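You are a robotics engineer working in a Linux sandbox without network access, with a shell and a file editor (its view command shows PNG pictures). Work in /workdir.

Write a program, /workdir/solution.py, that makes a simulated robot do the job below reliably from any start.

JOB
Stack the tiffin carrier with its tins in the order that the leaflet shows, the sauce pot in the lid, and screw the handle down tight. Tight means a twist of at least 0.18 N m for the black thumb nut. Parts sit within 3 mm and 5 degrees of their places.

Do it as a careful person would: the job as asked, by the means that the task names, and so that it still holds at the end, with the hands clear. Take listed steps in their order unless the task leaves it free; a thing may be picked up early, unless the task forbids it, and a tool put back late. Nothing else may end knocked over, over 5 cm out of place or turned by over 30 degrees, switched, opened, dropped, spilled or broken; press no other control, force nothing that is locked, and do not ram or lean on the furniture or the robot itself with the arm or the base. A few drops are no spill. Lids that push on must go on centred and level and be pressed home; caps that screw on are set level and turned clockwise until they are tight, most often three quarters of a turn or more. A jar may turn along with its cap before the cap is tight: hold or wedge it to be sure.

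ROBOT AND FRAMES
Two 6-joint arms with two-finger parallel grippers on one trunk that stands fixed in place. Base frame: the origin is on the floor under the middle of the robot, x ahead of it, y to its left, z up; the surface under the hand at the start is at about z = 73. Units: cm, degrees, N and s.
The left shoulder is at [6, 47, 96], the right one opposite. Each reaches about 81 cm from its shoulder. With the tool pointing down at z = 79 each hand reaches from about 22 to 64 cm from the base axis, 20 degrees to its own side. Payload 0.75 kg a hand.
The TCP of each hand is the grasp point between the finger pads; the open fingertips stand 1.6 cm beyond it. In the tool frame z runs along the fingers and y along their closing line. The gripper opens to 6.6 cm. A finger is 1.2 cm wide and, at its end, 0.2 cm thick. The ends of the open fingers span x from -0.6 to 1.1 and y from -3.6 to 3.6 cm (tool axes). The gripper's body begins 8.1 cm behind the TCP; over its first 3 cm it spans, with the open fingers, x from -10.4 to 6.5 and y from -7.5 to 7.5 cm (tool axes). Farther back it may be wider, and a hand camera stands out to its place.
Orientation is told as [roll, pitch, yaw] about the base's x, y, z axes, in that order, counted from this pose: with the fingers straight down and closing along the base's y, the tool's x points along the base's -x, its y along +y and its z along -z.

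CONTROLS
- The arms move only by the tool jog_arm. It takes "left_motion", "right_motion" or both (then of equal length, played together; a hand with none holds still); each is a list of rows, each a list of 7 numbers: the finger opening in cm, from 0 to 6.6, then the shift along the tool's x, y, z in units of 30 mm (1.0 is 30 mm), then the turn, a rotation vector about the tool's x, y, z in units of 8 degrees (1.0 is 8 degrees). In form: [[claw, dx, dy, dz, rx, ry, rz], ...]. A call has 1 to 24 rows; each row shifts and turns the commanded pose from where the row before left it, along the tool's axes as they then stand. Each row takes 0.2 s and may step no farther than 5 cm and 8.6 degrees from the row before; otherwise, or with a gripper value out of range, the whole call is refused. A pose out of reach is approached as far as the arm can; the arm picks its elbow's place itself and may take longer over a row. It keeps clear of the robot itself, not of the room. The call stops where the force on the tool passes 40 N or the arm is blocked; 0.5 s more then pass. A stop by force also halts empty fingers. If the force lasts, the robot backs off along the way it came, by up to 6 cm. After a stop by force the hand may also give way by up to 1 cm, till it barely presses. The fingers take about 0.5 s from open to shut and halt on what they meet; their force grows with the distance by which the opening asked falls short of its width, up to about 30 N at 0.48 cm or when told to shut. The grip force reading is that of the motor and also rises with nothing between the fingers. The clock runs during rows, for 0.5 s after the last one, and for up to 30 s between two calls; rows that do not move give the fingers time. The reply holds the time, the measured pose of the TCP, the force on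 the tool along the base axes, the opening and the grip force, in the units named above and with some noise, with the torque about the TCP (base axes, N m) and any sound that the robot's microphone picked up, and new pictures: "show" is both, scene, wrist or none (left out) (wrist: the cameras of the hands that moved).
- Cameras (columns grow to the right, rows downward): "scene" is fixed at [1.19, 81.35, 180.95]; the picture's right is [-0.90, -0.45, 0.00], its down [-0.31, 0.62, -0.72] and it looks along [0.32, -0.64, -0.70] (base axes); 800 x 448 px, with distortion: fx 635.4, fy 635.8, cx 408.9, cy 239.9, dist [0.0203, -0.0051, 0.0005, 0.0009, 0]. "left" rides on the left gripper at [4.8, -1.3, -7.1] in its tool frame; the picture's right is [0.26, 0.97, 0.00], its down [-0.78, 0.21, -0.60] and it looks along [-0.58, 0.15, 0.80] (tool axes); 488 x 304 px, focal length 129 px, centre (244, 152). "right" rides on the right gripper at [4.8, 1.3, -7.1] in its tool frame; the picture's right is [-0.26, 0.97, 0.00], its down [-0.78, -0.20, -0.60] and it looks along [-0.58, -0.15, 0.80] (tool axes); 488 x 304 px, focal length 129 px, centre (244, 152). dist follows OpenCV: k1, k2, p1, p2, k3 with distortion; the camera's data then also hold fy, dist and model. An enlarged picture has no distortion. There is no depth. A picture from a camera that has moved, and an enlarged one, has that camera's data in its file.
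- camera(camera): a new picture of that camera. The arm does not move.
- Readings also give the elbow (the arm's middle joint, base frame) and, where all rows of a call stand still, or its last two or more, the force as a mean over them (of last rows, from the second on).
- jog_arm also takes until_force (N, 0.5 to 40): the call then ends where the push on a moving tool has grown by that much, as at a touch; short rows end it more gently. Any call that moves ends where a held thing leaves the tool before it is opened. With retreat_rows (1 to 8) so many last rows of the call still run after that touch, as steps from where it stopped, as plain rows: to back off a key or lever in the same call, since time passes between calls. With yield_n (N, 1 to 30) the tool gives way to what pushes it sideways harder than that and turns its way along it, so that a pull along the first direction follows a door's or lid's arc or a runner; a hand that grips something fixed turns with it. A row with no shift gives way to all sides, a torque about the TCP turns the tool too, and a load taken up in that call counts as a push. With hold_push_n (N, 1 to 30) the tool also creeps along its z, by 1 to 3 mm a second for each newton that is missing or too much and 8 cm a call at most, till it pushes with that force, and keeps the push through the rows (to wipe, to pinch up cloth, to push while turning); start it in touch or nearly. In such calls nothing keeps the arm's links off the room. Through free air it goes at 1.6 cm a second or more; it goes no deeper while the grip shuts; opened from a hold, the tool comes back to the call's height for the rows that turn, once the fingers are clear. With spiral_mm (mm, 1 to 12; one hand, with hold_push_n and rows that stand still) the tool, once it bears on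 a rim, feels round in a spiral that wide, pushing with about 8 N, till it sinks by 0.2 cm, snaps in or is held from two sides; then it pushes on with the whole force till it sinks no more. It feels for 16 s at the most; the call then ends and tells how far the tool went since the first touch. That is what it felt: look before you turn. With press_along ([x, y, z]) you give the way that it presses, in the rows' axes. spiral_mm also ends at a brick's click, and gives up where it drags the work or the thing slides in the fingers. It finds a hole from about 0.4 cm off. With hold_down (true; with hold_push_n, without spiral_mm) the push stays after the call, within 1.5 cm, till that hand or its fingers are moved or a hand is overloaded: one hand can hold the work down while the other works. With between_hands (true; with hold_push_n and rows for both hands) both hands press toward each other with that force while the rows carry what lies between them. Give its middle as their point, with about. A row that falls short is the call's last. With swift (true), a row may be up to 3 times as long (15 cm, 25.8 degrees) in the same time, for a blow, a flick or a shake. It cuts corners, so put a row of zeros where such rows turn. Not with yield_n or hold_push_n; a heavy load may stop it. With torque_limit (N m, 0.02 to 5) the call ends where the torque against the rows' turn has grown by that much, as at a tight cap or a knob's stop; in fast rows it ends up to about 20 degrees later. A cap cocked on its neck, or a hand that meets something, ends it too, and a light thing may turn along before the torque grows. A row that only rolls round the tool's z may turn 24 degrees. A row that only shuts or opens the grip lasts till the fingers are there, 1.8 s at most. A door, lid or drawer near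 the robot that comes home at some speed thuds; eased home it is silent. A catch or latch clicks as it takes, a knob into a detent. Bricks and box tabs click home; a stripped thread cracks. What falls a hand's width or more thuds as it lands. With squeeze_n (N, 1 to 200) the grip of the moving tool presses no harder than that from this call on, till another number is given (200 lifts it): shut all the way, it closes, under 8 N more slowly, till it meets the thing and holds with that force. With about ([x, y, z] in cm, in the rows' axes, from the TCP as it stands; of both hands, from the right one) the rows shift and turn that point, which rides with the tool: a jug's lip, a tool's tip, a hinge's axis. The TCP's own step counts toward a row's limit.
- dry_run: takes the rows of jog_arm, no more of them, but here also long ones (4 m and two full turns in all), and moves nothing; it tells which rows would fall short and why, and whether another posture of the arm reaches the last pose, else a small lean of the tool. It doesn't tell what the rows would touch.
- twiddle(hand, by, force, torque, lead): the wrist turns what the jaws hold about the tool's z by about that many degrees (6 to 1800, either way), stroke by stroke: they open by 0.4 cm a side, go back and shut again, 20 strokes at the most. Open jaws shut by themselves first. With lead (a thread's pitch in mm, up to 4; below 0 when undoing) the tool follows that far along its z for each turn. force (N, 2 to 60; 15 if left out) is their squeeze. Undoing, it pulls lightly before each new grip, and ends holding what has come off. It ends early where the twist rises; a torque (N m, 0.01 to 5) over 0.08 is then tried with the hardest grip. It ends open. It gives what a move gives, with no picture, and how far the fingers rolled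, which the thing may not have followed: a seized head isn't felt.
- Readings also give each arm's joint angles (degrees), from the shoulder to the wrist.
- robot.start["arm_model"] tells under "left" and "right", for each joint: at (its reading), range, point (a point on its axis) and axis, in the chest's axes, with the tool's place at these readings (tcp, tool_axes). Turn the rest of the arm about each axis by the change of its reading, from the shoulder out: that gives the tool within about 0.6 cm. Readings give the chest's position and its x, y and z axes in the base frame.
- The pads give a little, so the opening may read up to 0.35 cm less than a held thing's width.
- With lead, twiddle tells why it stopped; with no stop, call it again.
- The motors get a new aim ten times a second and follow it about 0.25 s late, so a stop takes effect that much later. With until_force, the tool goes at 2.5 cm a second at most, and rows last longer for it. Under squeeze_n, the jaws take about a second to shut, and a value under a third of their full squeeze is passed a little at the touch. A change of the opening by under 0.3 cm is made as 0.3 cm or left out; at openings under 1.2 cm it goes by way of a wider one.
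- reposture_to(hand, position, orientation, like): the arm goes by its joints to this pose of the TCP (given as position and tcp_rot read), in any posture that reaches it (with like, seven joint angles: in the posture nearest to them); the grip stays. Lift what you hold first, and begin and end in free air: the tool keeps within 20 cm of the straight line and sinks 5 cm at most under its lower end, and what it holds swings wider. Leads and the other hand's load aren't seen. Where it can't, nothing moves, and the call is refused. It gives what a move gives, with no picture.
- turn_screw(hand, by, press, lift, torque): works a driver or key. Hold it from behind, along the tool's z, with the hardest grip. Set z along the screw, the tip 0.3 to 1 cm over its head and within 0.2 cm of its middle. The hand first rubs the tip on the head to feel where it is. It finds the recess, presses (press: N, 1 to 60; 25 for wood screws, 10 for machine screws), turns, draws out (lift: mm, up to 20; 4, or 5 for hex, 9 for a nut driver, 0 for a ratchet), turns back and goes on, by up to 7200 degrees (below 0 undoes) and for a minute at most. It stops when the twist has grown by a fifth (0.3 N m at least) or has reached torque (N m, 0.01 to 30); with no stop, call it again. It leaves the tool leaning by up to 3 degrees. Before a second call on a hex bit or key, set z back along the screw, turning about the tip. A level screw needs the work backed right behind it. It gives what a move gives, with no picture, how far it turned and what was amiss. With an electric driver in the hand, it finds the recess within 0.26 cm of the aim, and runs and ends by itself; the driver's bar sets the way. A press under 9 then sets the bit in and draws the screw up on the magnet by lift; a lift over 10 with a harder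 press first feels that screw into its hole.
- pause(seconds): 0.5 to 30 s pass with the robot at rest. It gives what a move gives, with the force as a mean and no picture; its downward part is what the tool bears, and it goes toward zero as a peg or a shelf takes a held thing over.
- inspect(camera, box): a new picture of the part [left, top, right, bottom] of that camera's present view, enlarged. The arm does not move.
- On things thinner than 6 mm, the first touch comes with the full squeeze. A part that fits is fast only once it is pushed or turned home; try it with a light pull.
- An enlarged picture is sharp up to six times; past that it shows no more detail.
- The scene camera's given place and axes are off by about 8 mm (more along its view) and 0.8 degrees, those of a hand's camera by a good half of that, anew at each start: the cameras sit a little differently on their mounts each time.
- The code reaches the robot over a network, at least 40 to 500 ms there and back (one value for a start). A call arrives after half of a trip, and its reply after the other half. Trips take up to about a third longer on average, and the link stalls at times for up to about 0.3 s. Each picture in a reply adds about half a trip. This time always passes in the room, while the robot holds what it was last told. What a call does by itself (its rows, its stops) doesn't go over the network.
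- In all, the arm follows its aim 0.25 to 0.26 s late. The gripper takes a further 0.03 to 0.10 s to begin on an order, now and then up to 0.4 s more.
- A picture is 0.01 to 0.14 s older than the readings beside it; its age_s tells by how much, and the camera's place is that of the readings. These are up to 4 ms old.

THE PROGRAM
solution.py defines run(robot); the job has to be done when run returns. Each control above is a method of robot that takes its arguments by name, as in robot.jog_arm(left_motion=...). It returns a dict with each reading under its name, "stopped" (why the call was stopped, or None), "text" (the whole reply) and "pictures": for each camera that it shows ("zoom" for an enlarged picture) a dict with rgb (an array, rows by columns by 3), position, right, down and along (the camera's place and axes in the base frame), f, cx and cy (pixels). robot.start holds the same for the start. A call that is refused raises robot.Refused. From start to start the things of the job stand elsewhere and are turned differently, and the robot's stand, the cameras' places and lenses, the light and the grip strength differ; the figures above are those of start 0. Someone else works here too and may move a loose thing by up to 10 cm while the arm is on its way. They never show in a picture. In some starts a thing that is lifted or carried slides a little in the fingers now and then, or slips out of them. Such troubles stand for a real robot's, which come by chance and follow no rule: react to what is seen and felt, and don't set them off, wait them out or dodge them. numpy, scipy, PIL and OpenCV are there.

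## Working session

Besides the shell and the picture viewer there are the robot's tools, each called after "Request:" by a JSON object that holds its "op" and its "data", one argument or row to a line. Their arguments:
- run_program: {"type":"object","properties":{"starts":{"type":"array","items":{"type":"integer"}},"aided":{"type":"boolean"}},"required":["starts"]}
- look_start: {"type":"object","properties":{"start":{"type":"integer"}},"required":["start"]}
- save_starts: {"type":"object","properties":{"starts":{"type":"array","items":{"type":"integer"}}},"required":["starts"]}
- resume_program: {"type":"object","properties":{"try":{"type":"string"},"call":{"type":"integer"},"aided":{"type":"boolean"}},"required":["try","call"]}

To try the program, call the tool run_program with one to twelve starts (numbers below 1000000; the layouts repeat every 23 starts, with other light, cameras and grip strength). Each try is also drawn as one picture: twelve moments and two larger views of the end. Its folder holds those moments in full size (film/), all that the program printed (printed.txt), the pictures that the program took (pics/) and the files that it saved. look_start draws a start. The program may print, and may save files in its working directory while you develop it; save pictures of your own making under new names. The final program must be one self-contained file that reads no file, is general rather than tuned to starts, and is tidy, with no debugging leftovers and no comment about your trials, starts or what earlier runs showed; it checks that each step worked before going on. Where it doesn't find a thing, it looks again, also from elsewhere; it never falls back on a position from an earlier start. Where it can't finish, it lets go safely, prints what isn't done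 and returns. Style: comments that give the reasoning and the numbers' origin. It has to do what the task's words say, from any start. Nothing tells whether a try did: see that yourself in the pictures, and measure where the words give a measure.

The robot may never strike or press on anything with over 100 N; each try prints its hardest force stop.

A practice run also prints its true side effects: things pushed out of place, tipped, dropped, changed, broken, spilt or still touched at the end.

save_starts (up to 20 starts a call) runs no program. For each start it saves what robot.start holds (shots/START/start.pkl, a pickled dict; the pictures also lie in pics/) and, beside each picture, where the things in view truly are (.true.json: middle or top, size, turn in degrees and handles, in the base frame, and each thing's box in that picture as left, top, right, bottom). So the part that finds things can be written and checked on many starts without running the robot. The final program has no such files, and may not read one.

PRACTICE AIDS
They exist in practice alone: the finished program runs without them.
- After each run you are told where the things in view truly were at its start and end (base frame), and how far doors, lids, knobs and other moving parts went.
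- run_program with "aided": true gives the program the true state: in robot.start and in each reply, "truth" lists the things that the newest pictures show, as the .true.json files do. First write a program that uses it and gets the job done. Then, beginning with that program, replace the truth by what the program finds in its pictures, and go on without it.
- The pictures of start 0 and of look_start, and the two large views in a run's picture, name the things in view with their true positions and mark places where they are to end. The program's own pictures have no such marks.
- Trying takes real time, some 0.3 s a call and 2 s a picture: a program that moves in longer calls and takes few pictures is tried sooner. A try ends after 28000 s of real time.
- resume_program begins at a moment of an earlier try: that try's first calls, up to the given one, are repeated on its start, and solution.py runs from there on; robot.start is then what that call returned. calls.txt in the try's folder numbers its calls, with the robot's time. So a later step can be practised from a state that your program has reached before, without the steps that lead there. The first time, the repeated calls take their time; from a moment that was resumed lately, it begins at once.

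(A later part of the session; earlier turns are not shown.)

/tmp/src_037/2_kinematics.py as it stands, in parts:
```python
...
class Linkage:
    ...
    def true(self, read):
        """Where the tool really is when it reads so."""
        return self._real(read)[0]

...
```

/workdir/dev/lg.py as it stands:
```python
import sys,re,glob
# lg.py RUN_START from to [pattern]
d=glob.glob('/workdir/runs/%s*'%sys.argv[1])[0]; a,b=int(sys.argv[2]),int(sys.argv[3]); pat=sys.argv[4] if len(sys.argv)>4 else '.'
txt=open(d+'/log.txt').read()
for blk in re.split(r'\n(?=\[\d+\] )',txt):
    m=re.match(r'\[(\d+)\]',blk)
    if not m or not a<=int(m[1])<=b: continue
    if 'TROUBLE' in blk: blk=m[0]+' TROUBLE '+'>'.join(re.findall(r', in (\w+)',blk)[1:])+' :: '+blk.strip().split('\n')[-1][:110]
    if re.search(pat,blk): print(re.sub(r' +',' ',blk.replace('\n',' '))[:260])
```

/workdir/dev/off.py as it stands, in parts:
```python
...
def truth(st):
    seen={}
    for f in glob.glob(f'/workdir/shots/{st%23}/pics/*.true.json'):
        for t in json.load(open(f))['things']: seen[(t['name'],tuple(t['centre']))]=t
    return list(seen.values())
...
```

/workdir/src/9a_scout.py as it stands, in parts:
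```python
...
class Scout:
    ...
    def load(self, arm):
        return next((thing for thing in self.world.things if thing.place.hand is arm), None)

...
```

```bash
cd /workdir; cat src/9e_nuts.py src/9f_job.py; cat dev/harness.py dev/util.py dev/mk.sh dev/full.py dev/r5.py
```

```text
# ---------------------------------------------------------------------------
# Screwing the handle down. The lid rocks on the top tin's rim, so a nut that is
# tightened alone tips it: both are first run down till they touch, then tightened.
# ---------------------------------------------------------------------------

ON_ROD = np.array([.3, .3, .3, .05, .05, .05])      # a nut's doubts once the rod holds it upright
STROKE, PITCH = 150., .1        # the last joint rolls from minus to plus this much; the thread is M6 x 1
THREAD = .65    # a nut's thread takes hold this far above the handle
HOP = np.array([.1, .1, .3, 20, 6, 8])      # how far the handle may swing about the ear that is under a nut
FINGERTIPS = .95    # above a nut's underside: on its body, and 1 cm clear of the handle's grip all round
SLACK = .08     # the first nut stops this far above the handle; the second goes on till it is snug
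SNUG = .15      # N m: well over the 0.05 that a free nut takes
ENOUGH = .21    # N m: the 0.18 asked for, and the 0.03 by which a reading strays
TIGHT = .26     # N m: as far beyond that as the carrier stands without turning along


class Screwer(Fitter):
    def gauge(self, nut, seat):
        """How far a nut on its rod is above the handle."""
        world = self.world
        side, own = self.look(touched=False)
        zooms = self.close_ups(side, nut.pose, seat)
        poses = [self.frame.pose @ seat.pose @ shift(z=height) for height in np.arange(0, seat.entry, .4)]
        fits = [fit for pose in poses for zoom in zooms if (fit := world.fit(zoom, nut, .4, pose))]
        best = max(fits, key=lambda fit: fit.match, default=None)
        if not best or best.match < .55:
            raise Lost(nut)
        match, pose = best.match, upright(best.picture.camera() @ best.found)
        nut.place = Place(pose, ON_ROD)
        matches = world.refine(zooms + self.close_ups(own, pose, seat), [nut, self.frame], (.2, .1), .3)
        debug("gauge", match, np.array(matches), pp(self.frame.pose), self.offsets(nut, seat)[0] * 10)
        return self.offsets(nut, seat)[0, 2]

    def over_nut(self, pose, height=0.):
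        """The upright tool, turned as it is now, with its fingers round a nut or some way above."""
        level = turn_z(heading(self.right.tool @ DOWN)) @ DOWN
        return shift(*pose[:3, 3] + (FINGERTIPS + 1.6 + height) * UP) @ level

    def take_nut(self, pose):
        arm, goal = self.right, self.over_nut(pose)
        arm.claw = 3.8
        arm.settle(shift(z=1.5) @ goal, .2, 3)
        arm.settle(goal, .12, 3, .5)
        arm.trim(goal, [[0, 0, 1.]], .05, 4)
        debug("take nut", arm.miss(goal), arm.force)
        arm.grip(0, squeeze_n=FIRM)
        if not 2.2 < arm.gap < 2.9:
            raise Trouble("the fingers missed a nut on its rod")

    def let_go_of_nut(self):
        """Open fingers would catch on the handle's grip as the wrist winds back, so they rise above it."""
        self.withdraw(self.right, 3.4, 3)

    def handle_stayed(self):
        """As a nut slips onto its rod, the light handle may hop, and come down leaning or beside the other rod."""
        handle, seat = self.part["handle"], self.seat["handle"]
        self.detach(handle)
        pictures = self.look(touched=False)
        first_ear = shift(*carry(inv(seat.pose), RODS[0])[:2], .2)
        handle.place = Place(self.world.explore(pictures, handle, handle.pose, HOP, first_ear, 10000), HELD)
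        self.observe(handle, seat, touched=False, zoomed=True)
        if self.sits(handle, seat):
            self.join(handle)
        return handle in self.fitted

    def run_down(self, nut, seat):
        """Turns a threaded nut down to the handle. It slides freely to about 6 mm above it.

        A gauging is good to half a millimetre and the lead of a stroke is exact, so each
        of the last few gaugings, less the lead since, is a vote on the nut's height.
        """
        arm, votes = self.right, np.zeros(0)
        slack = SLACK if nut.name == "nut 1" else -SLACK
        for _ in range(16):
            arm.roll(-STROKE)
            votes = np.r_[votes[-4:], self.gauge(nut, seat)]
            height = np.median(votes)
            if height < slack + .02:
                return
            self.take_nut(nut.pose)
            turn = min(360 * (height - slack) / PITCH, 2 * STROKE)
            free = arm.roll(turn - STROKE, 13, torque_limit=SNUG)
            votes -= (arm.joints(arm.read)[5] + STROKE) / 360 * PITCH
            debug("stroke", arm.reply["stopped"], arm.joints(arm.read)[5], arm.reply["right_ft_torque"], arm.force, votes * 10)
            self.let_go_of_nut()
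            if (turn < 2 * STROKE) if free else (height < .3):
                return
        raise Trouble(f"{nut.name} does not run down its rod")

    def screw_on(self, nut, seat):
        """Takes a nut that is on its rod down to the handle, unless the handle has to be seen to first."""
        if nut.place.hand:
            self.slide_down(nut, seat, .8)
            nut.place = Place(upright(nut.pose), ON_ROD)
            self.let_go_of_nut()
        self.travel(self.right, self.over_nut(nut.pose, 3))
        if self.handle_stayed():
            self.run_down(nut, seat)
            self.join(nut)

    def take_off(self, nut):
        """Undoes a nut and puts it back on the board."""
        arm, seat = self.right, self.seat[nut.name]
        self.travel(arm, self.over_nut(nut.pose, 3))
        arm.roll(STROKE)
        # A turn more than is needed: a nut that still held would lift the carrier.
        for _ in range(int(max(THREAD - self.gauge(nut, seat), 0) / PITCH * 180 / STROKE) + 2):
            if arm.claw == 0:
                self.let_go_of_nut()
                arm.roll(STROKE)
                self.gauge(nut, seat)
            self.take_nut(nut.pose)
            arm.roll(-STROKE, 13)
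        arm.roll(0, 13)
        nut.place = Place(inv(arm.tool) @ nut.pose, HELD, arm)
        for _ in range(5):
            arm.move(shift(z=.5) @ arm.tool, .2, until_force=BINDING)
            debug("pull", arm.force)
        self.track(nut, arm.picture())
        self.put(arm, nut.home)

    def twist(self, turn):
        """Turns the wrist a little, and reads its twist at rest."""
        self.right.send([self.right.aim @ turn_z(turn)] * 4)
        return self.right.reply["right_ft_torque"][2]

    def stroke(self, drag):
        """Turns a nut in small steps, and returns the twist reached. Single readings stray, so two make one.

        The stroke ends early where the twist stays high without rising, as when the carrier turns along.
        """
        arm, twists, best = self.right, [0.], 0.
        while arm.joints(arm.aim)[5] < STROKE and best < TIGHT and np.sum(np.greater(twists, ENOUGH)) < 8:
            twists.append(self.twist(8 if twists[-1] < .1 else 4) - drag)
            best = max(best, np.mean(twists[-2:]))
        debug("twists", drag, np.array(twists), arm.force, arm.gap)
        self.twist(-2)      # unwinds the wrist, so that it doesn't jump as the fingers open
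        return best

    def tighten(self, seat):
        """Tightens a nut that is near the handle, and returns the twist that it has borne."""
        arm, frame = self.right, self.frame
        arm.claw = 3.8
        self.travel(arm, self.over_nut(frame.pose @ seat.pose, 3.5))
        self.watch()
        self.confirm(frame, self.left.picture())
        for _ in range(8):
            arm.roll(-STROKE)
            drag = np.mean([self.twist(2) for _ in range(4)])       # the wrist's own friction, in the air
            zooms = [zoom for whole in self.look(False) for zoom in self.close_ups(whole, frame.pose @ seat.pose, seat)]
            self.world.refine(zooms, [frame], (.2, .1), .3)
            debug("tighten", pp(frame.pose))
            self.take_nut(frame.pose @ seat.pose)
            twist = self.stroke(drag)
            self.let_go_of_nut()
            stayed = self.confirm(frame, self.left.picture())
            if twist >= (TIGHT if stayed else ENOUGH):
                return twist
        raise Trouble("a nut does not come tight")


# ---------------------------------------------------------------------------
# The job: its steps in order, and what is done when one of them goes wrong
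# ---------------------------------------------------------------------------

class Job(Screwer):
    def __init__(self, robot):
        super().__init__(robot)
        self.troubles = (Trouble, robot.Refused)
        self.missing = []       # things that are not where they were believed to be
        self.finished = False

    def do(self):
        self.persist(self.survey)
        self.seat = seats(self.persist(self.read_leaflet))
        for _ in range(2 * len(self.seat)):     # a part may have to be fitted anew
            if self.unfitted():
                self.persist(self.fit_next)
                save(self, "installed " + " ".join(part.name for part in self.fitted[-1:]))
        if self.unfitted():
            raise Trouble("the parts keep coming out of place")
        # Tightening one nut rocks the lid and may ease the other, so the first is tried again at the end.
        twists = {name: self.persist(self.tighten, self.seat[name]) for name in ("nut 2", "nut 1", "nut 2")}
        self.finished = True
        print("The carrier is stacked; its nuts have borne", " and ".join(f"{t:.2f}" for t in twists.values()), "N m.")

    def unfitted(self):
        return [self.part[name] for name in self.seat if self.part[name] not in self.fitted]

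    def fit_next(self):
        """Takes the next part to its seat, from the table or from where it has stuck on the carrier."""
        thing = self.unfitted()[0]
        if not self.on_carrier(thing):
            if not self.fitted:     # only the bare frame is light enough to be carried by a rod
                self.set_up()
            self.clear_rods(thing)
            self.fetch(thing)
            self.thread(thing, self.approach(thing))
        (self.screw_on if thing.kind == "nut" else self.bed)(thing, self.seat[thing.name])

    def bed(self, thing, seat):
        """Gets a part that is on the carrier to sit."""
        arm = self.right
        for _ in range(4):
            if thing.place.hand:
                self.lower(thing, seat)
            offsets = self.observe(thing, seat, touched=False, zoomed=True)
            if self.sits(thing, seat):
                return self.join(thing)
            guided = thing.kind != "pot" and np.abs(offsets[:, :2]).max() < .6      # by the rods
            if not guided and self.clear_rods(thing):
                continue
            arm.claw = thing.grasp.opening
            self.travel(arm, shift(z=3) @ thing.pose @ thing.grasp.pose)
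            self.close_on(arm, thing, thing.grasp)
            if not guided:
                arm.move(shift(z=seat.entry + 1.5 - offsets[:, 2].min()) @ arm.tool, .3, until_force=BINDING)
                self.thread(thing, seat)
        raise Trouble(f"the {thing.name} does not sit in its place")

    def clear_rods(self, thing):
        """Takes off the nuts that would keep a part from going on. True if there were any."""
        nuts = [nut for nut in self.part.values()
                if nut.kind == "nut" != thing.kind and (nut in self.fitted or self.on_carrier(nut))]
        for nut in nuts:
            if nut in self.fitted:
                self.detach(nut)
            self.take_off(nut)
        return bool(nuts)

    def persist(self, step, *arguments):
        """Tries a step several times, with the hands emptied and the scene looked over in between."""
        for attempt in range(6):
            try:
                if attempt:
                    self.empty_hands()
                    self.find_missing()
                return step(*arguments)
            except self.troubles as trouble:
                print("Trouble:", trouble)
                debug("TROUBLE", traceback.format_exc())
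                if isinstance(trouble, Lost) and trouble.thing not in self.missing:
                    self.missing.append(trouble.thing)
        raise Trouble("six tries at one step have failed")

    def empty_hands(self):
        """Puts back what a hand still holds; a hand that holds nothing opens and rises."""
        for arm in self.arms:
            thing = self.load(arm)
            if thing:
                arm.grip(0)
            if thing and arm.gap > EMPTY:
                clear = BOARD_TOP + ROD_TOP + 2 - thing.pose[2, 3] if self.on_carrier(thing) else 0
                arm.move(shift(z=max(clear, 2)) @ arm.tool, .5)
                self.put(arm, thing.home)
                continue
            if thing:
                thing.place = Place(thing.pose, LOOSE)
                self.missing += [thing] * (thing not in self.missing)
            self.withdraw(arm, min(max(arm.gap + 1, arm.claw), OPEN), 3)

    def find_missing(self):
        for thing in sorted(self.missing, key=lambda thing: thing is not self.frame):
            if thing is self.frame or not (self.on_carrier(thing) and self.caught(thing)):
                self.seek(thing)
            self.missing.remove(thing)

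    def caught(self, thing):
        """Whether the carrier has caught a part that left the hand over it; if so, the part gets its place there."""
        seat = self.seat[thing.name]
        self.watch()
        view = self.left.zoom(self.look(touched=False)[0], carry(self.frame.pose, [0, 0, 11]), 12)
        poses = [self.frame.pose @ seat.pose @ shift(z=height) for height in np.arange(0, seat.entry, .4)]
        fits = [fit for pose in poses if view and (fit := self.world.fit(view, thing, .4, pose))]
        best = max(fits, key=lambda fit: fit.match, default=None)
        debug("caught", best and best.match)
        if best and best.match > .6:
            thing.place = Place(view.camera() @ best.found, HELD)
            return True
        return False

    def leave(self):
        """Ends with both hands empty and far from the work, as far as that can be done safely."""
        if not self.finished:
            with contextlib.suppress(*self.troubles):
                self.empty_hands()
            parts = self.unfitted() if self.seat else [part for part in self.part.values() if part is not self.frame]
            print("Not done:", *(f"fitting the {part.name}," for part in parts), "tightening the nuts.")
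        for arm in self.arms[::-1]:
            with contextlib.suppress(*self.troubles):
                if self.world.things[1:]:
                    self.park(arm)


def run(robot):
    job = Job(robot)
    try:
        job.do()
    except Trouble as trouble:
        print("Giving up:", trouble)
    job.leave()
import pickle, time, sys, os, glob, traceback
np.set_printoptions(precision=2, suppress=True, linewidth=200, legacy="1.25")
class Counted:
    def __init__(s, robot, n=0): s.r, s.n, s.start, s.Refused, s.last = robot, n, robot.start, robot.Refused, robot.start
    def __getattr__(s, k):
        f = getattr(s.r, k)
        def call(**a):
            s.last = f(**a); s.n += 1
            if k in ('camera', 'inspect'):
                os.makedirs('rep', exist_ok=True)
                for name, p in s.last['pictures'].items():
                    cv2.imwrite('rep/%04d_%s.png' % (s.n, name), p['rgb'][:, :, ::-1]); pickle.dump({q: v for q, v in p.items() if q != 'rgb'}, open('rep/%04d_%s.pkl' % (s.n, name), 'wb'))
            else: open('moves.txt', 'a').write('%d %s %s\n' % (s.n, k, s.last['text'].replace('\n', ' | ')))
            return s.last
        return call
class _P(pickle.Pickler):
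    def persistent_id(s, o):
        if isinstance(o, Counted): return 'robot'
        if isinstance(o, type) and o.__name__ in globals() and globals()[o.__name__] is o and o.__module__ == Counted.__module__: return 'c:' + o.__name__
        if isinstance(o, dict) and 'pictures' in o: return 'reply'
        if o is Grasp: return 'c:Grasp'
        if _rb[0] and o is _rb[0].Refused: return 'refused'
def save(job, tag='', extra=None, name='state'):
    rb = job.arms[0].robot; os.makedirs('rep', exist_ok=True)
    with open(f'rep/{name}_{rb.n}.pkl', 'wb') as f: _P(f).dump((job, extra))
    if tag: debug('SAVED', tag)
def load(robot, path, cls=None, extra=False):
    rb = Counted(robot, int(path.split('_')[-1][:-4])) if hasattr(robot, 'Refused') else robot
    class U(pickle.Unpickler):
        def persistent_load(s, p): return rb if p == 'robot' else getattr(robot, 'Refused', KeyError) if p == 'refused' else getattr(robot, 'start', {}) if p == 'reply' else globals().get(p[2:], Job)
    job, e = U(open(path, 'rb')).load()
    if cls: job.__class__ = cls
    return (job, e) if extra else job
def resume(robot, run, n, cls=None): return load(robot, glob.glob(f'/workdir/runs/{run}*/rep/state_{n}.pkl')[0], cls)
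LOG = [None]
def debug(*a): print(NOW(), *[round(float(x), 2) if isinstance(x, (float, np.floating)) else x for x in a], file=LOG[0], flush=True)
_rb = [None]
def NOW(): return '[%s]' % (_rb[0].n if _rb[0] else '')
_init = Counted.__init__
def _i2(s, *a): _init(s, *a); _rb[0] = s
Counted.__init__ = _i2
def pp(T): return '%s h%.1f t%.1f' % (T[:3, 3], heading(T), tilt(T))
#ONLINE
LOG[0] = open('log.txt', 'a')
def _wrap(cls, name):
    f = getattr(cls, name)
    def g(self, *a, **k):
        save(self, '', (a, k), name)
        return f(self, *a, **k)
    setattr(cls, name, g)
for _n in ("observe", "pick", "gauge", "examine", "seek"):
    for _c in (Scout, Worker, Fitter, Screwer, Job):
        if _n in _c.__dict__: _wrap(_c, _n)
def reshape(job):
    for t in job.part.values():
        if t is not job.frame: t.solids=tuple(SHAPES[t.kind])
    job.frame.solids=tuple(SHAPES['frame'])+tuple(s.moved(*job.seat[n].pose[[0,2],3]) for n in job.seat if job.part[n] not in job.world.things for s in job.part[n].solids)
def say(arm,tag): print(NOW(),tag,arm.reply['text'].split('\n')[:1],arm.reply['stopped'],pp(arm.tool),arm.force,arm.reply['right_ft_torque'],arm.gap,arm.joints(arm.read))
def upgrade(job):
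    """Brings a job saved by run 037 up to date."""
    job.fitted=[job.part[n] for n in job.seat if job.part[n] not in job.world.things];job.finished=False
    for t in job.part.values():
        if not hasattr(t,'grasp'): t.grasp=t.home=None
        if t.kind=='handle' and t in job.fitted:
            g=[g for g in grasps('handle',1) if g.fits and not g.cost]
            t.grasp=max(g,key=lambda g:job.right.ease(job.frame.pose@job.seat['handle'].pose@g.pose))
    for a in job.arms:
        t=job.load(a) or (job.part['nut 1'] if a is job.right and hasattr(job,'grasp') and job.part['handle'] in job.fitted else None)
        if t and hasattr(job,'grasp'): t.grasp,t.home=job.grasp[a],job.home[a]
    return job
def finish(job, tighten=True):
    try:
        for _ in range(8):
            if job.unfitted(): job.persist(job.fit_next); save(job,'installed '+job.fitted[-1].name)
        if tighten: print({name: job.persist(job.tighten, job.seat[name]) for name in ("nut 2", "nut 1", "nut 2")})
        job.finished=True
    except Trouble as e: print('GIVE UP',e)
    job.leave()
#!/bin/bash
# mk.sh tail.py : build solution.py from src + dev harness + tail
cd /workdir; cat src/[1-9]*.py dev/harness.py $(for f in "$@"; do echo dev/$f; done) > solution.py
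_run = run
class _Enough(BaseException): pass
_note = Arm.note
def _n2(s, reply):
    if getattr(s.robot, 'n', 0) > 2300: raise _Enough()
    _note(s, reply)
Arm.note = _n2
def run(robot):
    t0 = time.time(); rb = Counted(robot)
    try: _run(rb)
    except _Enough: print('CALL BUDGET SPENT')
    print('calls', rb.n, 'real', round(time.time() - t0), 'sim', rb.last.get('time'))
def run(robot):
    job = upgrade(load(robot, '/workdir/runs/037_start78/rep/gauge_538.pkl'))
    for _ in range(3):
        job.persist(job.fit_next); save(job,'installed '+job.fitted[-1].name)
```

```bash
cd /workdir; python dev/lg.py 042_start78 538 720 | cut -c1-260; cat runs/042_start78/printed.txt | tail -20; ls runs/042_start78
```

```text
[540] look [0.77 0.55]
[542] look [0.76 0.78]
[544] whole [0.88 0.89] [ 42.81 -15.03 73.8 ] h124.6 t0.0 [ 0.66 0.72 -18.92 1.96 -6.61 -0.79]
[546] zooms [0.79 0.85 0.76 0.8 ] [ 42.82 -14.98 73.8 ] h124.6 t0.0 [ 0.2 2.01 -19.78 1.52 -6.47 -2.02] 30.57
[546] sits handle [ 0.2 2.01 5.22 1.52 -6.47 22.98] 30.57
[546] SAVED installed pot
[548] look [0.76 0.78]
[550] whole [0.91 0.86] [ 42.78 -15.04 73.8 ] h124.7 t0.0 [ 0.91 0.25 -18.58 2.17 -6.51 -0.53]
[552] zooms [0.85 0.88 0.79 0.79] [ 42.8 -14.97 73.8 ] h124.6 t0.0 [ 0.27 1.96 -19.7 1.58 -6.5 -1.94] 30.53
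[552] sits handle [ 0.27 1.96 5.3 1.58 -6.5 23.06] 30.53
[555] look [0.74 0.83]
[557] gauge 0.88 [0.65 0.65] [ 42.83 -14.93 73.79] h124.7 t0.1 [ 0.07 -0.11 9.73]
[560] take nut [-0.01 0.03 0.09 0.35 0.02 -0.42] [-2.9 -2.3 1.2]
[567] look [0.77 0.76]
[569] gauge 0.9 [0.89 0.81] [ 42.61 -14.94 73.79] h127.1 t0.1 [-0.28 0.49 6.42]
[577] take nut [ 0.01 -0.06 0.06 0. 0.12 -0.02] [ 0.1 -1. -1.5]
[581] pull [-1.3 -1.1 -3.4]
[582] pull [-0.6 -1.4 -3.3]
[583] pull [-0.8 0.1 -3.3]
[584] pull [-0.5 -0.4 -3.5]
[585] pull [ 0.1 0.8 -3.2]
[586] track nut 1 0.92 [0.87 0.87] [-0.29 -0.07 -0.03 0.06 -0.34 -0.01]
[589] track nut 1 0.98 [0.97 0.94] [ 0.01 -0.02 0.01 -0.44 -0.51 -0. ]
[594] put nut 1 [-0.19 0.06 -0.06 0.02 0.34 -0.08] [-3.9 1.1 21.7]
[598] confirm failed nut 1 0.68
[598] found nut 1 1.55 [ 31.77 -51.41 73.49] h-4.5 t19.0 [0.67]
[598] TROUBLE fit_next>bed>clear_rods>take_off>put>confirm :: <run_path>.Lost: the nut 1 is not where it was
[606] found nut 1 1.74 [ 32.33 -51.2 73.58] h-0.0 t8.9 [0.82]
[610] look [0.76 0.8 ]
[612] whole [0.57 0.55] [ 42.68 -15.11 73.81] h127.1 t0.0 [ -2.1 2.58 -25.5 -2.04 -1.39 -25.75]
[613] zooms [0.32] [ 42.68 -15.17 73.8 ] h127.3 t0.0 [ -0.37 3. -26.24 -0.07 -5.54 -30.17] 15.93
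[613] TROUBLE fit_next>bed>g>observe :: <run_path>.Lost: the handle is not where it was
[619] look [0.73 0.8 ]
[620] caught 0.94
[622] look [0.73 0.81]
[624] whole [0.85 0.8 ] [ 42.66 -15.06 73.8 ] h127.1 t0.0 [ 0.67 -0.37 -23.45 2.6 -23.64 -28.39]
[625] zooms [0.77 0.85 0.44] [ 42.62 -15.17 73.8 ] h127.5 t0.1 [ 0.37 0.61 -23.65 2.34 -23.1 -27.85] 1.79
[625] sits handle [ 0.37 0.61 1.35 2.34 -23.1 -2.85] 1.79
[628] at handle [-0.09 -0.06 0.03 -0.26 -0.06 0.05] [1.7 1.5 2.7]
[629] shut 1.7 1.64 [-0.09 -0.06 0.07 -0.26 -0.06 0.05]
[633] look [0.78 0.83]
[635] track handle 0.99 [1.32 1.32 1.33] [-0.09 -0.12 0.05 0.95 -0.03 0.93]
[635] whole [0.8 0.98] [ 42.63 -15. 73.8 ] h126.9 t0.0 [-0.99 -2.52 16.78 -0.98 -1.4 16.18]
[635] hold 5.0 0.71 38.1
[639] look [0.76 0.8 ]
[641] track handle 0.96 [1.37 1.37 1.36] [-0.01 -0.01 0.03 0.03 0.17 0.27]
[641] whole [0.76 0.95] [ 42.67 -14.97 73.8 ] h127.2 t0.0 [-0.08 1.36 7.11 -0.07 2.66 6.85]
[642] zooms [0.85 0.81 0.85] [ 42.68 -15.08 73.79] h127.7 t0.0 [-0.06 2.69 6.3 -0.05 2.49 7.35] 1.06
[649] trimmed 0.05 [-0.25 -0.12 6.07 -0.23 -0.41 8.18]
[650] plunged [-0.42 0.61 -5.27 -0.4 0.49 -2.95]
[653] look [0.75 0.83]
[655] track handle 0.96 [1.33 1.3 1.33] [-0.02 -0.01 -0.01 0.57 0.01 1. ]
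[655] whole [0.74 0.94] [ 42.58 -15.03 73.78] h127.4 t0.5 [ 0.39 -1.79 -10.54 0.41 0.21 -9.1 ]
[656] zooms [0.78 0.76 0.81] [ 42.59 -15.14 73.75] h127.7 t0.4 [ 0.28 -0.28 -11.32 0.29 0.1 -8.96] 2.06
[659] seated None [-0.08 -0.33 0.93 -0.08 -0.2 1. ] [-5.6 -3.9 5.6]
[663] look [0.75 0.79]
[665] whole [0.8 0.95] [ 42.62 -14.99 73.8 ] h127.2 t0.0 [ 0.21 0.2 -24.41 0.22 0.48 -23. ]
[667] zooms [0.7 0.75 0.74 0.71] [ 42.65 -15.05 73.79] h127.2 t0.0 [ 0.8 0.73 -24.09 0.81 0.22 -22.79] 0.54
[667] sits handle [0.8 0.73 0.91 0.81 0.22 2.21] 0.54
[667] SAVED installed handle
[670] confirm failed nut 1 0.61
[670] found nut 1 1.53 [ 32.95 -51.46 72.79] h1.2 t8.1 [0.56]
[670] TROUBLE fit_next>fetch>g>pick>confirm :: <run_path>.Lost: the nut 1 is not where it was
[677] found nut 1 1.74 [ 32.38 -51.47 73.59] h-3.4 t14.4 [0.88]
[679] confirm failed nut 1 0.7
[679] found nut 1 1.28 [ 32.13 -50.96 73.79] h-3.3 t22.2 [0.62]
[679] TROUBLE fit_next>fetch>g>pick>confirm :: <run_path>.Lost: the nut 1 is not where it was
[685] found nut 1 1.74 [ 32.53 -51.26 73.57] h-0.3 t7.6 [0.72]
[687] confirm failed nut 1 0.63
[687] found nut 1 1.49 [ 32.61 -51.74 73.12] h-0.3 t14.5 [0.56]
[687] TROUBLE fit_next>fetch>g>pick>confirm :: <run_path>.Lost: the nut 1 is not where it was
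[694] found nut 1 1.75 [ 32.49 -51.08 73.62] h-0.6 t2.2 [0.76]
[696] confirm nut 1 0.75 moved 0.51 [ 32.88 -51.42 73.53] h6.6 t13.6
[699] confirm failed nut 1 0.69
[699] found nut 1 1.33 [ 32.74 -51.27 73.55] h3.5 t26.9 [0.65]
[699] TROUBLE fit_next>fetch>g>pick>confirm :: <run_path>.Lost: the nut 1 is not where it was
[705] found nut 1 1.73 [ 32.61 -51.38 73.63] h0.3 t10.0 [0.8]
[707] confirm nut 1 0.76 moved 0.38 [ 32.81 -51.6 73.01] h2.9 t3.7
[709] confirm failed nut 1 0.55
[709] found nut 1 1.31 [ 32.93 -52.07 73.55] h-1.8 t6.9 [0.52]
[709] TROUBLE fit_next>fetch>g>pick>confirm :: <run_path>.Lost: the nut 1 is not where it was
[716] found nut 1 1.74 [ 32.46 -51.14 73.57] h-0.9 t3.7 [0.73]
[718] confirm failed nut 1 0.6
[718] found nut 1 1.48 [ 31.81 -51.46 73.61] h-0.9 t20.2 [0.65]
[718] TROUBLE fit_next>fetch>g>pick>confirm :: <run_path>.Lost: the nut 1 is not where it was
Trouble: the nut 1 is not where it was
Trouble: the handle is not where it was
Trouble: the nut 1 is not where it was
Trouble: the nut 1 is not where it was
Trouble: the nut 1 is not where it was
Trouble: the nut 1 is not where it was
Trouble: the nut 1 is not where it was
Trouble: the nut 1 is not where it was
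Traceback (most recent call last):
  File "solution.py", line 2266, in run
    job.persist(job.fit_next); save(job,'installed '+job.fitted[-1].name)
    ~~~~~~~~~~~^^^^^^^^^^^^^^
  File "solution.py", line 2127, in persist
    raise Trouble("six tries at one step have failed")
<run_path>.Trouble: six tries at one step have failed
calls.txt
film
film.png
log.txt
moves.txt
pics
printed.txt
rep
solution.py
```

```bash
cd /workdir; cat dev/m.py; ls runs/042_start78/rep | tail -60 | tr '\n' ' '; python dev/m.py 042_start78 3 488 589 598 670 679 696 699
```

```text
import sys,glob,cv2,numpy as np
# m.py run_dir [ncols width] patterns...
d=glob.glob('/workdir/runs/'+sys.argv[1]+'*')[0];nc=int(sys.argv[2]);w=int(sys.argv[3]);fs=[]
for p in sys.argv[4:]: fs+=sorted(glob.glob(f'{d}/{p}' if '/' in p else f'{d}/rep/{p.zfill(4) if p.isdigit() else p}*.png'))
ims=[]
for f in fs:
    i=cv2.imread(f);i=cv2.resize(i,(w,int(i.shape[0]*w/i.shape[1])),interpolation=cv2.INTER_AREA if w<i.shape[1] else cv2.INTER_CUBIC);cv2.putText(i,f.split('/')[-1][:-4],(3,14),0,.5,(0,0,255),1);ims.append(i)
H=max(i.shape[0] for i in ims);o=np.zeros((H*((len(ims)+nc-1)//nc),w*nc,3),np.uint8)
for k,a in enumerate(ims): o[k//nc*H:k//nc*H+a.shape[0],k%nc*w:k%nc*w+w]=a
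cv2.imwrite('/workdir/pics/a.png',o);print(len(fs))
0663_right.pkl 0663_right.png 0664_zoom.pkl 0664_zoom.png 0665_zoom.pkl 0665_zoom.png 0666_zoom.pkl 0666_zoom.png 0667_zoom.pkl 0667_zoom.png 0670_right.pkl 0670_right.png 0677_right.pkl 0677_right.png 0679_right.pkl 0679_right.png 0685_right.pkl 0685_right.png 0687_right.pkl 0687_right.png 0694_right.pkl 0694_right.png 0696_right.pkl 0696_right.png 0699_right.pkl 0699_right.png 0705_right.pkl 0705_right.png 0707_right.pkl 0707_right.png 0709_right.pkl 0709_right.png 0716_right.pkl 0716_right.png 0718_right.pkl 0718_right.png gauge_553.pkl gauge_565.pkl observe_540.pkl observe_546.pkl observe_606.pkl observe_620.pkl observe_631.pkl observe_637.pkl observe_651.pkl observe_661.pkl pick_667.pkl pick_677.pkl pick_685.pkl pick_694.pkl pick_705.pkl pick_716.pkl seek_602.pkl seek_674.pkl seek_683.pkl seek_691.pkl seek_703.pkl seek_713.pkl state_546.pkl state_667.pkl 6
```

View /workdir/pics/a.png

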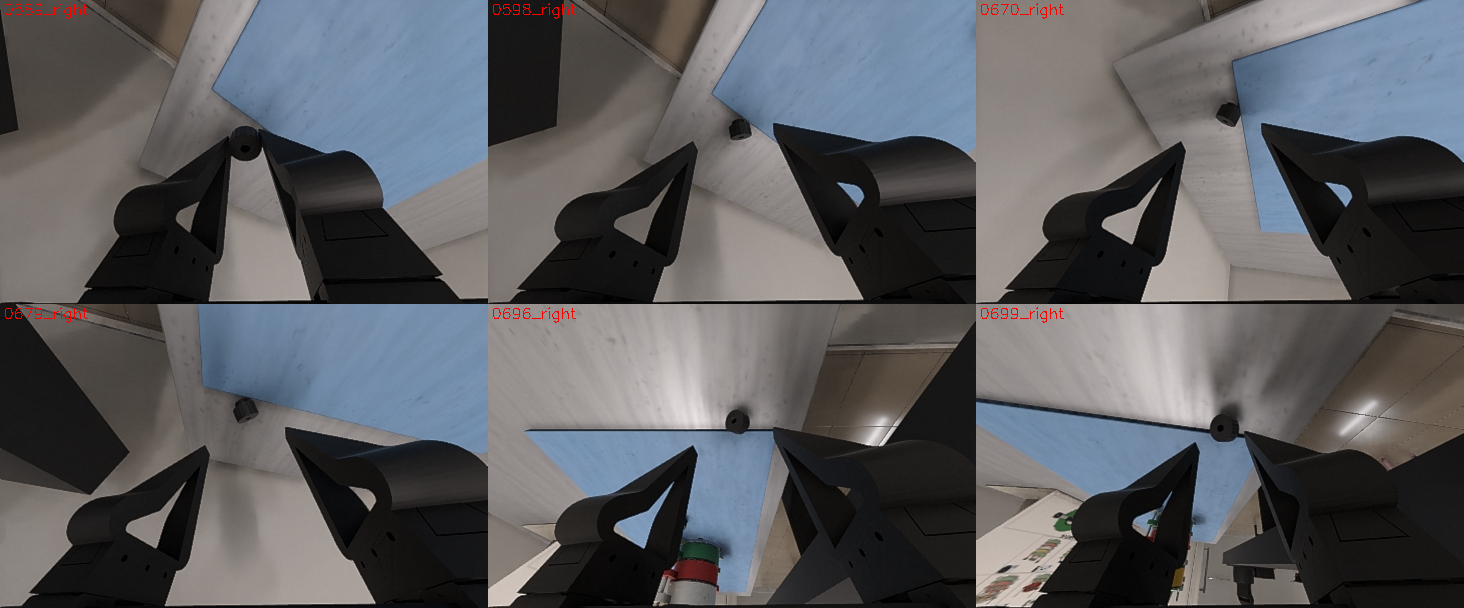

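```bash
cd /workdir; cat dev/lay.py; ls shots | tr '\n' ' '; python - <<'E'
import json,glob
for s in range(23):
    fs=glob.glob(f'/workdir/shots/{s}/pics/*scene.true.json')
    if not fs: print(s,'none'); continue
    d=json.load(open(fs[0]))
    if s==0: print(json.dumps(d)[:1500])
E
```

```text
from off import *
for st in range(23):
    T=truth(st);s=''
    for n,k in (('frame','F'),('green','G'),('red ','R'),('white','W'),('yellow','Y'),('lid','L'),('pot','P'),('handle','H'),('nut','N')):
        for t in T:
            if n in t['name']: s+=' %s(%.0f,%.0f%s%s)'%(k,t['centre'][0],t['centre'][1],',%d'%(t['yaw']%180) if k not in 'FPN' else '',' t%d'%t['tilt'] if t['tilt'] else '')
    print(st,s)
0 1 10 11 12 13 14 15 16 17 18 19 2 20 21 22 3 4 5 6 7 8 9 {"time_s": 0.0, "things": [{"name": "green enamel tin", "centre": [36.2, -23.2, 75.6], "size": [17.0, 11.0, 3.6], "yaw": -95.0, "tilt": 0, "foot_top_z": [73.8, 77.4], "box": [466, 212, 505, 258]}, {"name": "red enamel tin", "centre": [55.7, 15.2, 75.6], "size": [17.0, 11.0, 3.6], "yaw": -176.0, "tilt": 0, "foot_top_z": [73.8, 77.4], "box": [286, 297, 361, 349]}, {"name": "white enamel tin", "centre": [58.5, -31.8, 75.6], "size": [17.0, 11.0, 3.6], "yaw": -90.0, "tilt": 0, "foot_top_z": [73.8, 77.4], "box": [394, 170, 420, 208]}, {"name": "yellow enamel tin", "centre": [36.8, 0.3, 75.6], "size": [17.0, 11.0, 3.6], "yaw": -117.0, "tilt": 0, "foot_top_z": [73.8, 77.4], "box": [403, 280, 449, 330]}, {"name": "carrier lid", "centre": [60.4, 31.4, 74.6], "size": [17.0, 11.2, 1.6], "yaw": 166.0, "tilt": 0, "foot_top_z": [73.8, 75.4], "box": [229, 352, 289, 406]}, {"name": "orange sauce pot", "centre": [32.7, 25.7, 75.1], "size": [4.4, 4.4, 2.7], "yaw": 108.0, "tilt": 0, "foot_top_z": [73.8, 76.5], "box": [386, 394, 410, 422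]}, {"name": "carrier handle", "centre": [55.3, -49.9, 76.4], "size": [17.0, 2.2, 5.2], "yaw": -27.0, "tilt": 0, "foot_top_z": [73.8, 79.0], "box": [432, 138, 474, 176]}, {"name": "black thumb nut", "centre": [40.4, -35.8, 74.8], "size": [2.6, 2.6, 2.0], "yaw": 14.0, "tilt": 0, "foot_top_z": [73.8, 75.8], "box": [479, 197, 490, 208]}, {"name": "black thumb nut", "centre": [41.9, -42.8, 74.8], "size": [2.6, 2.6, 2.0], "yaw": 98.0, "tilt": 0, "foot_top_z": [73.8, 75
```

```bash
cd /workdir; cat dev/t15.py dev/bench.py; ls runs/035_start31 runs/035_start31/rep | head -60; cat dev/lg.py
```

```text
from off import *
ims=[]
for d in sorted(glob.glob('/workdir/runs/035_*')):
    run=os.path.basename(d)
    for f in sorted(glob.glob(d+'/rep/view_*.pkl'),key=lambda f:int(f.split('_')[-1][:-4])):
        n=int(f.split('_')[-1][:-4]);job,(x,lean)=load(Replay(run,n),f,extra=True)
        if x['tilt']<5 and x['centre'][2]>74.5 and run[-2:] not in('39','44'): continue
        try: name,p=rep(run,n+2)
        except: continue
        im=p['rgb'][:,:,::-1].copy()
        if 'nut' in x['name']: im=im[:,92:396]
        im=cv2.resize(im,(304,int(304*im.shape[0]/im.shape[1])))
        cv2.putText(im,'%s n%d t%d z%.1f l%d'%(run[-2:],n,x['tilt'],x['centre'][2],lean),(3,14),0,.5,(0,0,255),1);ims.append(im)
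sheet(ims,6)
exec(open('/workdir/dev/t17.py').read().split("if __name__")[0])
class Replay:
    """Serves the pictures logged right after call n."""
    def __init__(s,run,n,skip=False):
        s.pics=[];s.n=n;s.run=run
        have=lambda k: glob.glob('%s/rep/%04d_*.png'%(rd(run),k))
        while skip and not have(n+1): n+=1
        while have(n+1): n+=1;s.pics.append(rep(run,n))
    def camera(s,camera):
        s.n+=1;return {'pictures':{camera:next(p for k,p in s.pics if k==camera)}}
    def inspect(s,camera,box):
        w=s.camera(camera)['pictures'][camera];c=np.reshape(box,(2,2)).mean(0)
        zs=[p for k,p in s.pics if k=='zoom' and np.linalg.norm(np.subtract(p['position'],w['position']))<2]
        if not zs: return {'pictures':{'zoom':w}}
        mid=lambda p: np.array([w['cx'],w['cy']])+(np.array([244,152])-[p['cx'],p['cy']])*w['f']/p['f']
        return {'pictures':{'zoom':min(zs,key=lambda p:np.linalg.norm(mid(p)-c))}}
def states(pattern,name,top=1400):
    out=[]
    for d in sorted(glob.glob('/workdir/runs/'+pattern)):
        out+=[(d.split('/')[-1],n) for n in sorted(int(f.split('_')[-1][:-4]) for f in glob.glob(d+'/rep/%s_*'%name)) if n<top]
    return out
def state(run,name,n,skip=False):
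    SEEN.clear();job,(a,k)=load(Replay(run,n,skip),'%s/rep/%s_%d.pkl'%(rd(run),name,n),extra=True);return job,a,k
import os
QUIET=open(os.devnull,'w')
runs/035_start31:
calls.txt
film
film.png
log.txt
moves.txt
pics
printed.txt
rep
solution.py

runs/035_start31/rep:
0008_left.pkl
0008_left.png
0010_left.pkl
0010_left.png
0012_left.pkl
0012_left.png
0014_left.pkl
0014_left.png
0016_left.pkl
0016_left.png
0018_left.pkl
0018_left.png
0020_left.pkl
0020_left.png
0023_right.pkl
0023_right.png
0025_right.pkl
0025_right.png
0027_right.pkl
0027_right.png
0029_right.pkl
0029_right.png
0031_right.pkl
0031_right.png
0033_right.pkl
0033_right.png
0035_right.pkl
0035_right.png
0039_right.pkl
0039_right.png
0040_zoom.pkl
0040_zoom.png
0042_right.pkl
0042_right.png
0043_zoom.pkl
0043_zoom.png
0046_right.pkl
0046_right.png
0047_zoom.pkl
0047_zoom.png
0049_right.pkl
0049_right.png
0050_zoom.pkl
0050_zoom.png
0053_right.pkl
0053_right.png
0054_zoom.pkl
0054_zoom.png
import sys,re,glob
# lg.py RUN_START from to [pattern]
d=glob.glob('/workdir/runs/%s*'%sys.argv[1])[0]; a,b=int(sys.argv[2]),int(sys.argv[3]); pat=sys.argv[4] if len(sys.argv)>4 else '.'
txt=open(d+'/log.txt').read()
for blk in re.split(r'\n(?=\[\d+\] )',txt):
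    m=re.match(r'\[(\d+)\]',blk)
    if not m or not a<=int(m[1])<=b: continue
    if 'TROUBLE' in blk: blk=m[0]+' TROUBLE '+'>'.join(re.findall(r', in (\w+)',blk)[1:])+' :: '+blk.strip().split('\n')[-1][:110]
    if re.search(pat,blk): print(re.sub(r' +',' ',blk.replace('\n',' '))[:260])
```

```bash
cd /workdir/dev; cat off.py | head -60; python lay.py; python - <<'E'
from off import *
for st in range(23):
    T=truth(st)
    for t in T:
        if ('nut' in t['name'] or 'handle' in t['name'] or 'pot' in t['name']) and (t['tilt'] or abs(t['foot_top_z'][0]-73.8)>.05): print(st,t)
print([t['name'] for t in truth(0)])
print([t for t in truth(0) if 'nut' not in t['name'] and 'tin' not in t['name']])
E
```

```text
import glob,json,pickle,sys,time
exec(''.join(open(f).read() for f in sorted(glob.glob('/workdir/src/[1-9]*.py'))))
np.set_printoptions(precision=2,suppress=True,linewidth=200)
def loadpic(f):
    p=json.load(open(f[:-4]+'.json'));p['rgb']=cv2.imread(f)[:,:,::-1].copy();p['name']=f.split('_')[-1][:-4];return p
def readpose(r,h):
    T=shift(*r[h+'_position']);T[:3,:3]=Rotation.from_euler('xyz',r[h+'_tcp_rot'],degrees=True).as_matrix();return T@DOWN
def truth(st):
    seen={}
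    for f in glob.glob(f'/workdir/shots/{st%23}/pics/*.true.json'):
        for t in json.load(open(f))['things']: seen[(t['name'],tuple(t['centre']))]=t
    return list(seen.values())
def sheet(ims,nc,path='/workdir/pics/a.png',w=None):
    if w: ims=[cv2.resize(i,(w,int(i.shape[0]*w/i.shape[1])),interpolation=cv2.INTER_AREA) for i in ims]
    H=max(i.shape[0] for i in ims);W=max(i.shape[1] for i in ims)
    o=np.zeros((H*((len(ims)+nc-1)//nc),W*nc,3),np.uint8)
    for i,a in enumerate(ims): o[i//nc*H:i//nc*H+a.shape[0],i%nc*W:i%nc*W+a.shape[1]]=a
    cv2.imwrite(path,o)
def draw(pic,u,k=2,im=None,col=(0,255,255)):
    if im is None: im=cv2.resize(pic.rgb[:,:,::-1],None,fx=k,fy=k,interpolation=cv2.INTER_CUBIC)
    for x,y in u: cv2.circle(im,(int(((x+.5)*k-.5)*8),int(((y+.5)*k-.5)*8)),6,col,-1,cv2.LINE_AA,3)
    return im
exec(open('/workdir/dev/harness.py').read().split('#ONLINE')[0])
def rd(run): return glob.glob('/workdir/runs/%s*'%run)[0]
def rep(run,n):
    f=glob.glob('%s/rep/%04d_*.png'%(rd(run),n))[0];p=pickle.load(open(f[:-4]+'.pkl','rb'));p['rgb']=cv2.imread(f)[:,:,::-1].copy();return f.split('_')[-1][:-4],p
class Replay:
    def __init__(s,run,n): s.run,s.n=run,n
    def camera(s,**k):
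        s.n+=1;name,p=rep(s.run,s.n);return {'pictures':{name:p}}
    inspect=camera
def replay(run,name,n):
    job,(a,k)=load(Replay(run,n),'%s/rep/%s_%d.pkl'%(rd(run),name,n),extra=True);return job,a,k
SEEN=[]
_pi=Picture.__init__
def _p2(s,*a): _pi(s,*a);SEEN.append(s)
Picture.__init__=_p2
def overlay(W,p,things,k=2,im=None,col=(0,255,255)):
    for t in things:
        P=inv(p.camera())@p.pose_of(t);pts=outline(t.solids,inv(P)[:3,3],max(.08,4*np.linalg.norm(P[:3,3])/p.f/k),lambda x:p.shows(carry(P,x)))[0]
        for o in W.things:
            if o not in(t,W.board):
                for s in o.solids: pts=pts[~s.hides(carry(inv(o.pose)@t.pose,pts),carry(inv(o.pose),p.camera()[:3,3]),0.)]
        im=draw(p,p.pixels(carry(P,pts)),k,im,col)
    return im
0  F(52,-11) G(36,-23,85) R(56,15,4) W(58,-32,90) Y(37,0,63) L(60,31,166) P(33,26) H(55,-50,153) N(40,-36) N(42,-43)
1  F(48,-6) G(32,-31,66) R(54,14,90) W(54,-27,90) Y(36,16,16) L(52,40,108 t5) P(31,30) H(56,-46,62) N(38,-10) N(48,-38)
2  F(48,-6) G(38,-27,90) R(54,14,90) W(52,-26,77) Y(37,16,88) L(50,38,157 t8) P(32,36) H(56,-44,171) N(41,-50) N(37,-43)
3  F(58,-6) G(42,-43,97) R(64,14,90) W(64,-27,90) Y(46,14,150) L(63,35,10) P(38,38 t20) H(60,-49,1) N(47,-12) N(63,-40)
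4  F(48,-6) G(36,-33,169) R(54,14,90) W(54,-27,90) Y(32,12,81) L(50,38,27 t8) P(26,32 t17) H(51,-43,0) N(42,-48) N(54,-52)
5  F(48,-6) G(38,-27,90) R(54,14,90) W(54,-27,90) Y(33,18,98) L(52,36,23) P(38,34) H(51,-49,159) N(38,-46) N(33,-45)
6  F(42,-6) G(33,-27,90) R(48,12,87) W(48,-29,71) Y(28,6,89) L(50,33,23) P(28,30) H(42,-49,165) N(27,-40) N(40,-43)
7  F(42,-11) G(29,-33,23) R(42,10,146) W(48,-32,90) Y(26,-13,84) L(40,34,175 t7) P(34,23) H(48,-52,166) N(36,-52) N(40,-45)
8  F(48,-6) G(31,-12,68) R(54,14,90) W(50,-31,43) Y(38,14,90) L(52,37,157) P(28,9) H(37,-52,37 t4) N(26,-32 t90) N(54,-48)
9  F(48,-6) G(34,-27,86) R(54,14,90) W(44,-51,1 t8) Y(33,-1,96) L(46,35,100) P(30,29) H(51,-34,73) N(44,-30) N(31,-51 t7)
10  F(58,-6) G(48,-27,90) R(61,15,91) W(64,-27,90) Y(43,16,128) L(62,38,167 t8) P(39,32) H(58,-47,77 t4) N(68,-47) N(35,-41 t90)
11  F(42,-11) G(26,-23,77) R(49,12,85) W(48,-32,90) Y(33,9,90) L(53,32,72) P(35,26) H(52,-49,156) N(28,-50) N(24,-39)
12  F(52,-6) G(40,-30,83) R(58,14,90) W(56,-45,89) Y(40,16,8) L(53,34,116) P(33,36) H(41,-53,1 t92) N(36,-11) N(62,-21)
13  F(48,-16) G(32,-47,111) R(54,4,90) W(54,-37,90) Y(33,4,81) L(53,24,26) P(28,28 t19) H(60,-55,106) N(50,-60) N(28,-30)
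14  F(48,-6) G(31,-19,96) R(54,14,90) W(54,-27,90) Y(32,11,65) L(58,37,75) P(37,27) H(57,-45,53) N(46,-48) N(40,-42)
15  F(48,-6) G(38,-27,90) R(44,15,166) W(54,-27,90) Y(35,-4,89) L(57,36,78) P(28,23) H(28,-28,93) N(29,-44) N(42,-49)
16  F(48,-6) G(38,-28,0) R(54,14,90) W(54,-27,90) Y(32,7,71) L(53,35,131) P(32,28) H(53,-44,4) N(32,-38) N(47,-52 t90)
17  F(42,-11) G(33,-32,90) R(48,9,90) W(48,-32,90) Y(33,9,90) L(38,29,149) P(23,4) H(28,-47,160) N(21,-35 t90) N(34,-57)
18  F(48,-6) G(31,-23,105) R(54,14,90) W(52,-27,24) Y(33,13,131) L(57,36,109) P(30,34) H(51,-43,0) N(56,-49) N(29,-43)
19  F(48,-11) G(31,-26,62) R(54,9,90) W(54,-32,90) Y(35,10,94) L(49,33,129 t6) P(35,31) H(40,-56,113 t4) N(30,-46) N(53,-55)
20  F(52,-6) G(43,-27,90) R(58,15,105) W(58,-27,90) Y(43,14,90) L(55,39,58 t6) P(39,30) H(32,-46,77 t4) N(49,-48) N(56,-50)
21  F(48,-6) G(32,-19,101) R(54,14,90) W(56,-44,131) Y(38,14,90) L(46,35,154) P(31,39 t18) H(35,-45,8) N(32,-38) N(35,-54 t180)
22  F(48,-6) G(33,-31,88) R(54,14,90) W(54,-27,90) Y(33,11,104) L(51,34,86) P(30,36) H(49,-43,19) N(45,-52) N(51,-52)
3 {'name': 'orange sauce pot', 'centre': [38.2, 38.5, 74.9], 'size': [4.4, 4.4, 2.7], 'yaw': -33.0, 'tilt': 20, 'foot_top_z': [72.6, 77.3], 'box': [371, 116, 399, 136]}
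4 {'name': 'orange sauce pot', 'centre': [26.4, 31.9, 74.9], 'size': [4.4, 4.4, 2.7], 'yaw': 139.0, 'tilt': 17, 'foot_top_z': [72.7, 77.1], 'box': [344, 90, 368, 108]}
4 {'name': 'black thumb nut', 'centre': [53.8, -52.0, 74.0], 'size': [2.6, 2.6, 2.0], 'yaw': -15.0, 'tilt': 0, 'foot_top_z': [73.0, 75.0]}
8 {'name': 'carrier handle', 'centre': [37.4, -52.2, 76.1], 'size': [17.0, 2.2, 5.2], 'yaw': -143.0, 'tilt': 4, 'foot_top_z': [73.0, 79.3], 'box': [0, 67, 51, 92]}
8 {'name': 'black thumb nut', 'centre': [25.7, -31.5, 74.3], 'size': [2.6, 2.6, 2.0], 'yaw': -90.0, 'tilt': 90, 'foot_top_z': [72.8, 75.9], 'box': [68, 0, 92, 19]}
9 {'name': 'black thumb nut', 'centre': [31.3, -51.2, 74.1], 'size': [2.6, 2.6, 2.0], 'yaw': 26.0, 'tilt': 7, 'foot_top_z': [72.9, 75.3]}
10 {'name': 'carrier handle', 'centre': [57.9, -47.1, 76.1], 'size': [17.0, 2.2, 5.2], 'yaw': -103.0, 'tilt': 4, 'foot_top_z': [73.0, 79.3]}
10 {'name': 'black thumb nut', 'centre': [35.0, -41.4, 74.3], 'size': [2.6, 2.6, 2.0], 'yaw': 90.0, 'tilt': 90, 'foot_top_z': [72.4, 76.1]}
12 {'name': 'carrier handle', 'centre': [40.7, -53.1, 74.0], 'size': [17.0, 2.2, 5.2], 'yaw': 1.0, 'tilt': 92, 'foot_top_z': [72.8, 75.2], 'box': [0, 38, 46, 114]}
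13 {'name': 'orange sauce pot', 'centre': [28.4, 28.5, 74.9], 'size': [4.4, 4.4, 2.7], 'yaw': -161.0, 'tilt': 19, 'foot_top_z': [72.7, 77.2], 'box': [379, 73, 418, 102]}
16 {'name': 'black thumb nut', 'centre': [47.1, -52.1, 74.3], 'size': [2.6, 2.6, 2.0], 'yaw': 167.0, 'tilt': 90, 'foot_top_z': [72.8, 75.8]}
17 {'name': 'black thumb nut', 'centre': [20.9, -35.2, 74.3], 'size': [2.6, 2.6, 2.0], 'yaw': -94.0, 'tilt': 90, 'foot_top_z': [72.9, 75.7]}
17 {'name': 'black thumb nut', 'centre': [33.7, -57.2, 74.0], 'size': [2.6, 2.6, 2.0], 'yaw': -83.0, 'tilt': 0, 'foot_top_z': [73.0, 75.0]}
19 {'name': 'carrier handle', 'centre': [39.7, -56.1, 76.1], 'size': [17.0, 2.2, 5.2], 'yaw': -67.0, 'tilt': 4, 'foot_top_z': [73.0, 79.3], 'box': [0, 50, 21, 65]}
20 {'name': 'carrier handle', 'centre': [32.3, -46.5, 76.1], 'size': [17.0, 2.2, 5.2], 'yaw': 77.0, 'tilt': 4, 'foot_top_z': [73.0, 79.3]}
21 {'name': 'orange sauce pot', 'centre': [30.8, 38.7, 74.9], 'size': [4.4, 4.4, 2.7], 'yaw': -169.0, 'tilt': 18, 'foot_top_z': [72.8, 77.0], 'box': [387, 137, 417, 157]}
21 {'name': 'black thumb nut', 'centre': [35.2, -54.0, 74.0], 'size': [2.6, 2.6, 2.0], 'yaw': 14.0, 'tilt': 180, 'foot_top_z': [73.0, 75.0]}
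22 {'name': 'black thumb nut', 'centre': [44.8, -51.8, 74.0], 'size': [2.6, 2.6, 2.0], 'yaw': 81.0, 'tilt': 0, 'foot_top_z': [73.0, 75.0]}
22 {'name': 'black thumb nut', 'centre': [50.8, -52.2, 74.0], 'size': [2.6, 2.6, 2.0], 'yaw': 86.0, 'tilt': 0, 'foot_top_z': [73.0, 75.0]}
['green enamel tin', 'red enamel tin', 'white enamel tin', 'yellow enamel tin', 'carrier lid', 'orange sauce pot', 'carrier handle', 'black thumb nut', 'black thumb nut', 'blue prep board', 'carrier frame']
[{'name': 'carrier lid', 'centre': [60.4, 31.4, 74.6], 'size': [17.0, 11.2, 1.6], 'yaw': 166.0, 'tilt': 0, 'foot_top_z': [73.8, 75.4], 'box': [289, 187, 329, 219]}, {'name': 'orange sauce pot', 'centre': [32.7, 25.7, 75.1], 'size': [4.4, 4.4, 2.7], 'yaw': 108.0, 'tilt': 0, 'foot_top_z': [73.8, 76.5], 'box': [338, 109, 368, 133]}, {'name': 'carrier handle', 'centre': [55.3, -49.9, 76.4], 'size': [17.0, 2.2, 5.2], 'yaw': -27.0, 'tilt': 0, 'foot_top_z': [73.8, 79.0], 'box': [0, 88, 12, 94]}, {'name': 'blue prep board', 'centre': [49.5, -11.3, 73.4], 'size': [88.0, 34.0, 0.8], 'yaw': -90.0, 'tilt': 0, 'foot_top_z': [73.0, 73.8], 'box': [0, 2, 373, 213]}, {'name': 'carrier frame', 'centre': [52.5, -11.3, 83.0], 'size': [17.0, 11.2, 18.5], 'yaw': -90.0, 'tilt': 0, 'foot_top_z': [73.8, 92.3], 'box': [49, 138, 209, 226]}]
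```

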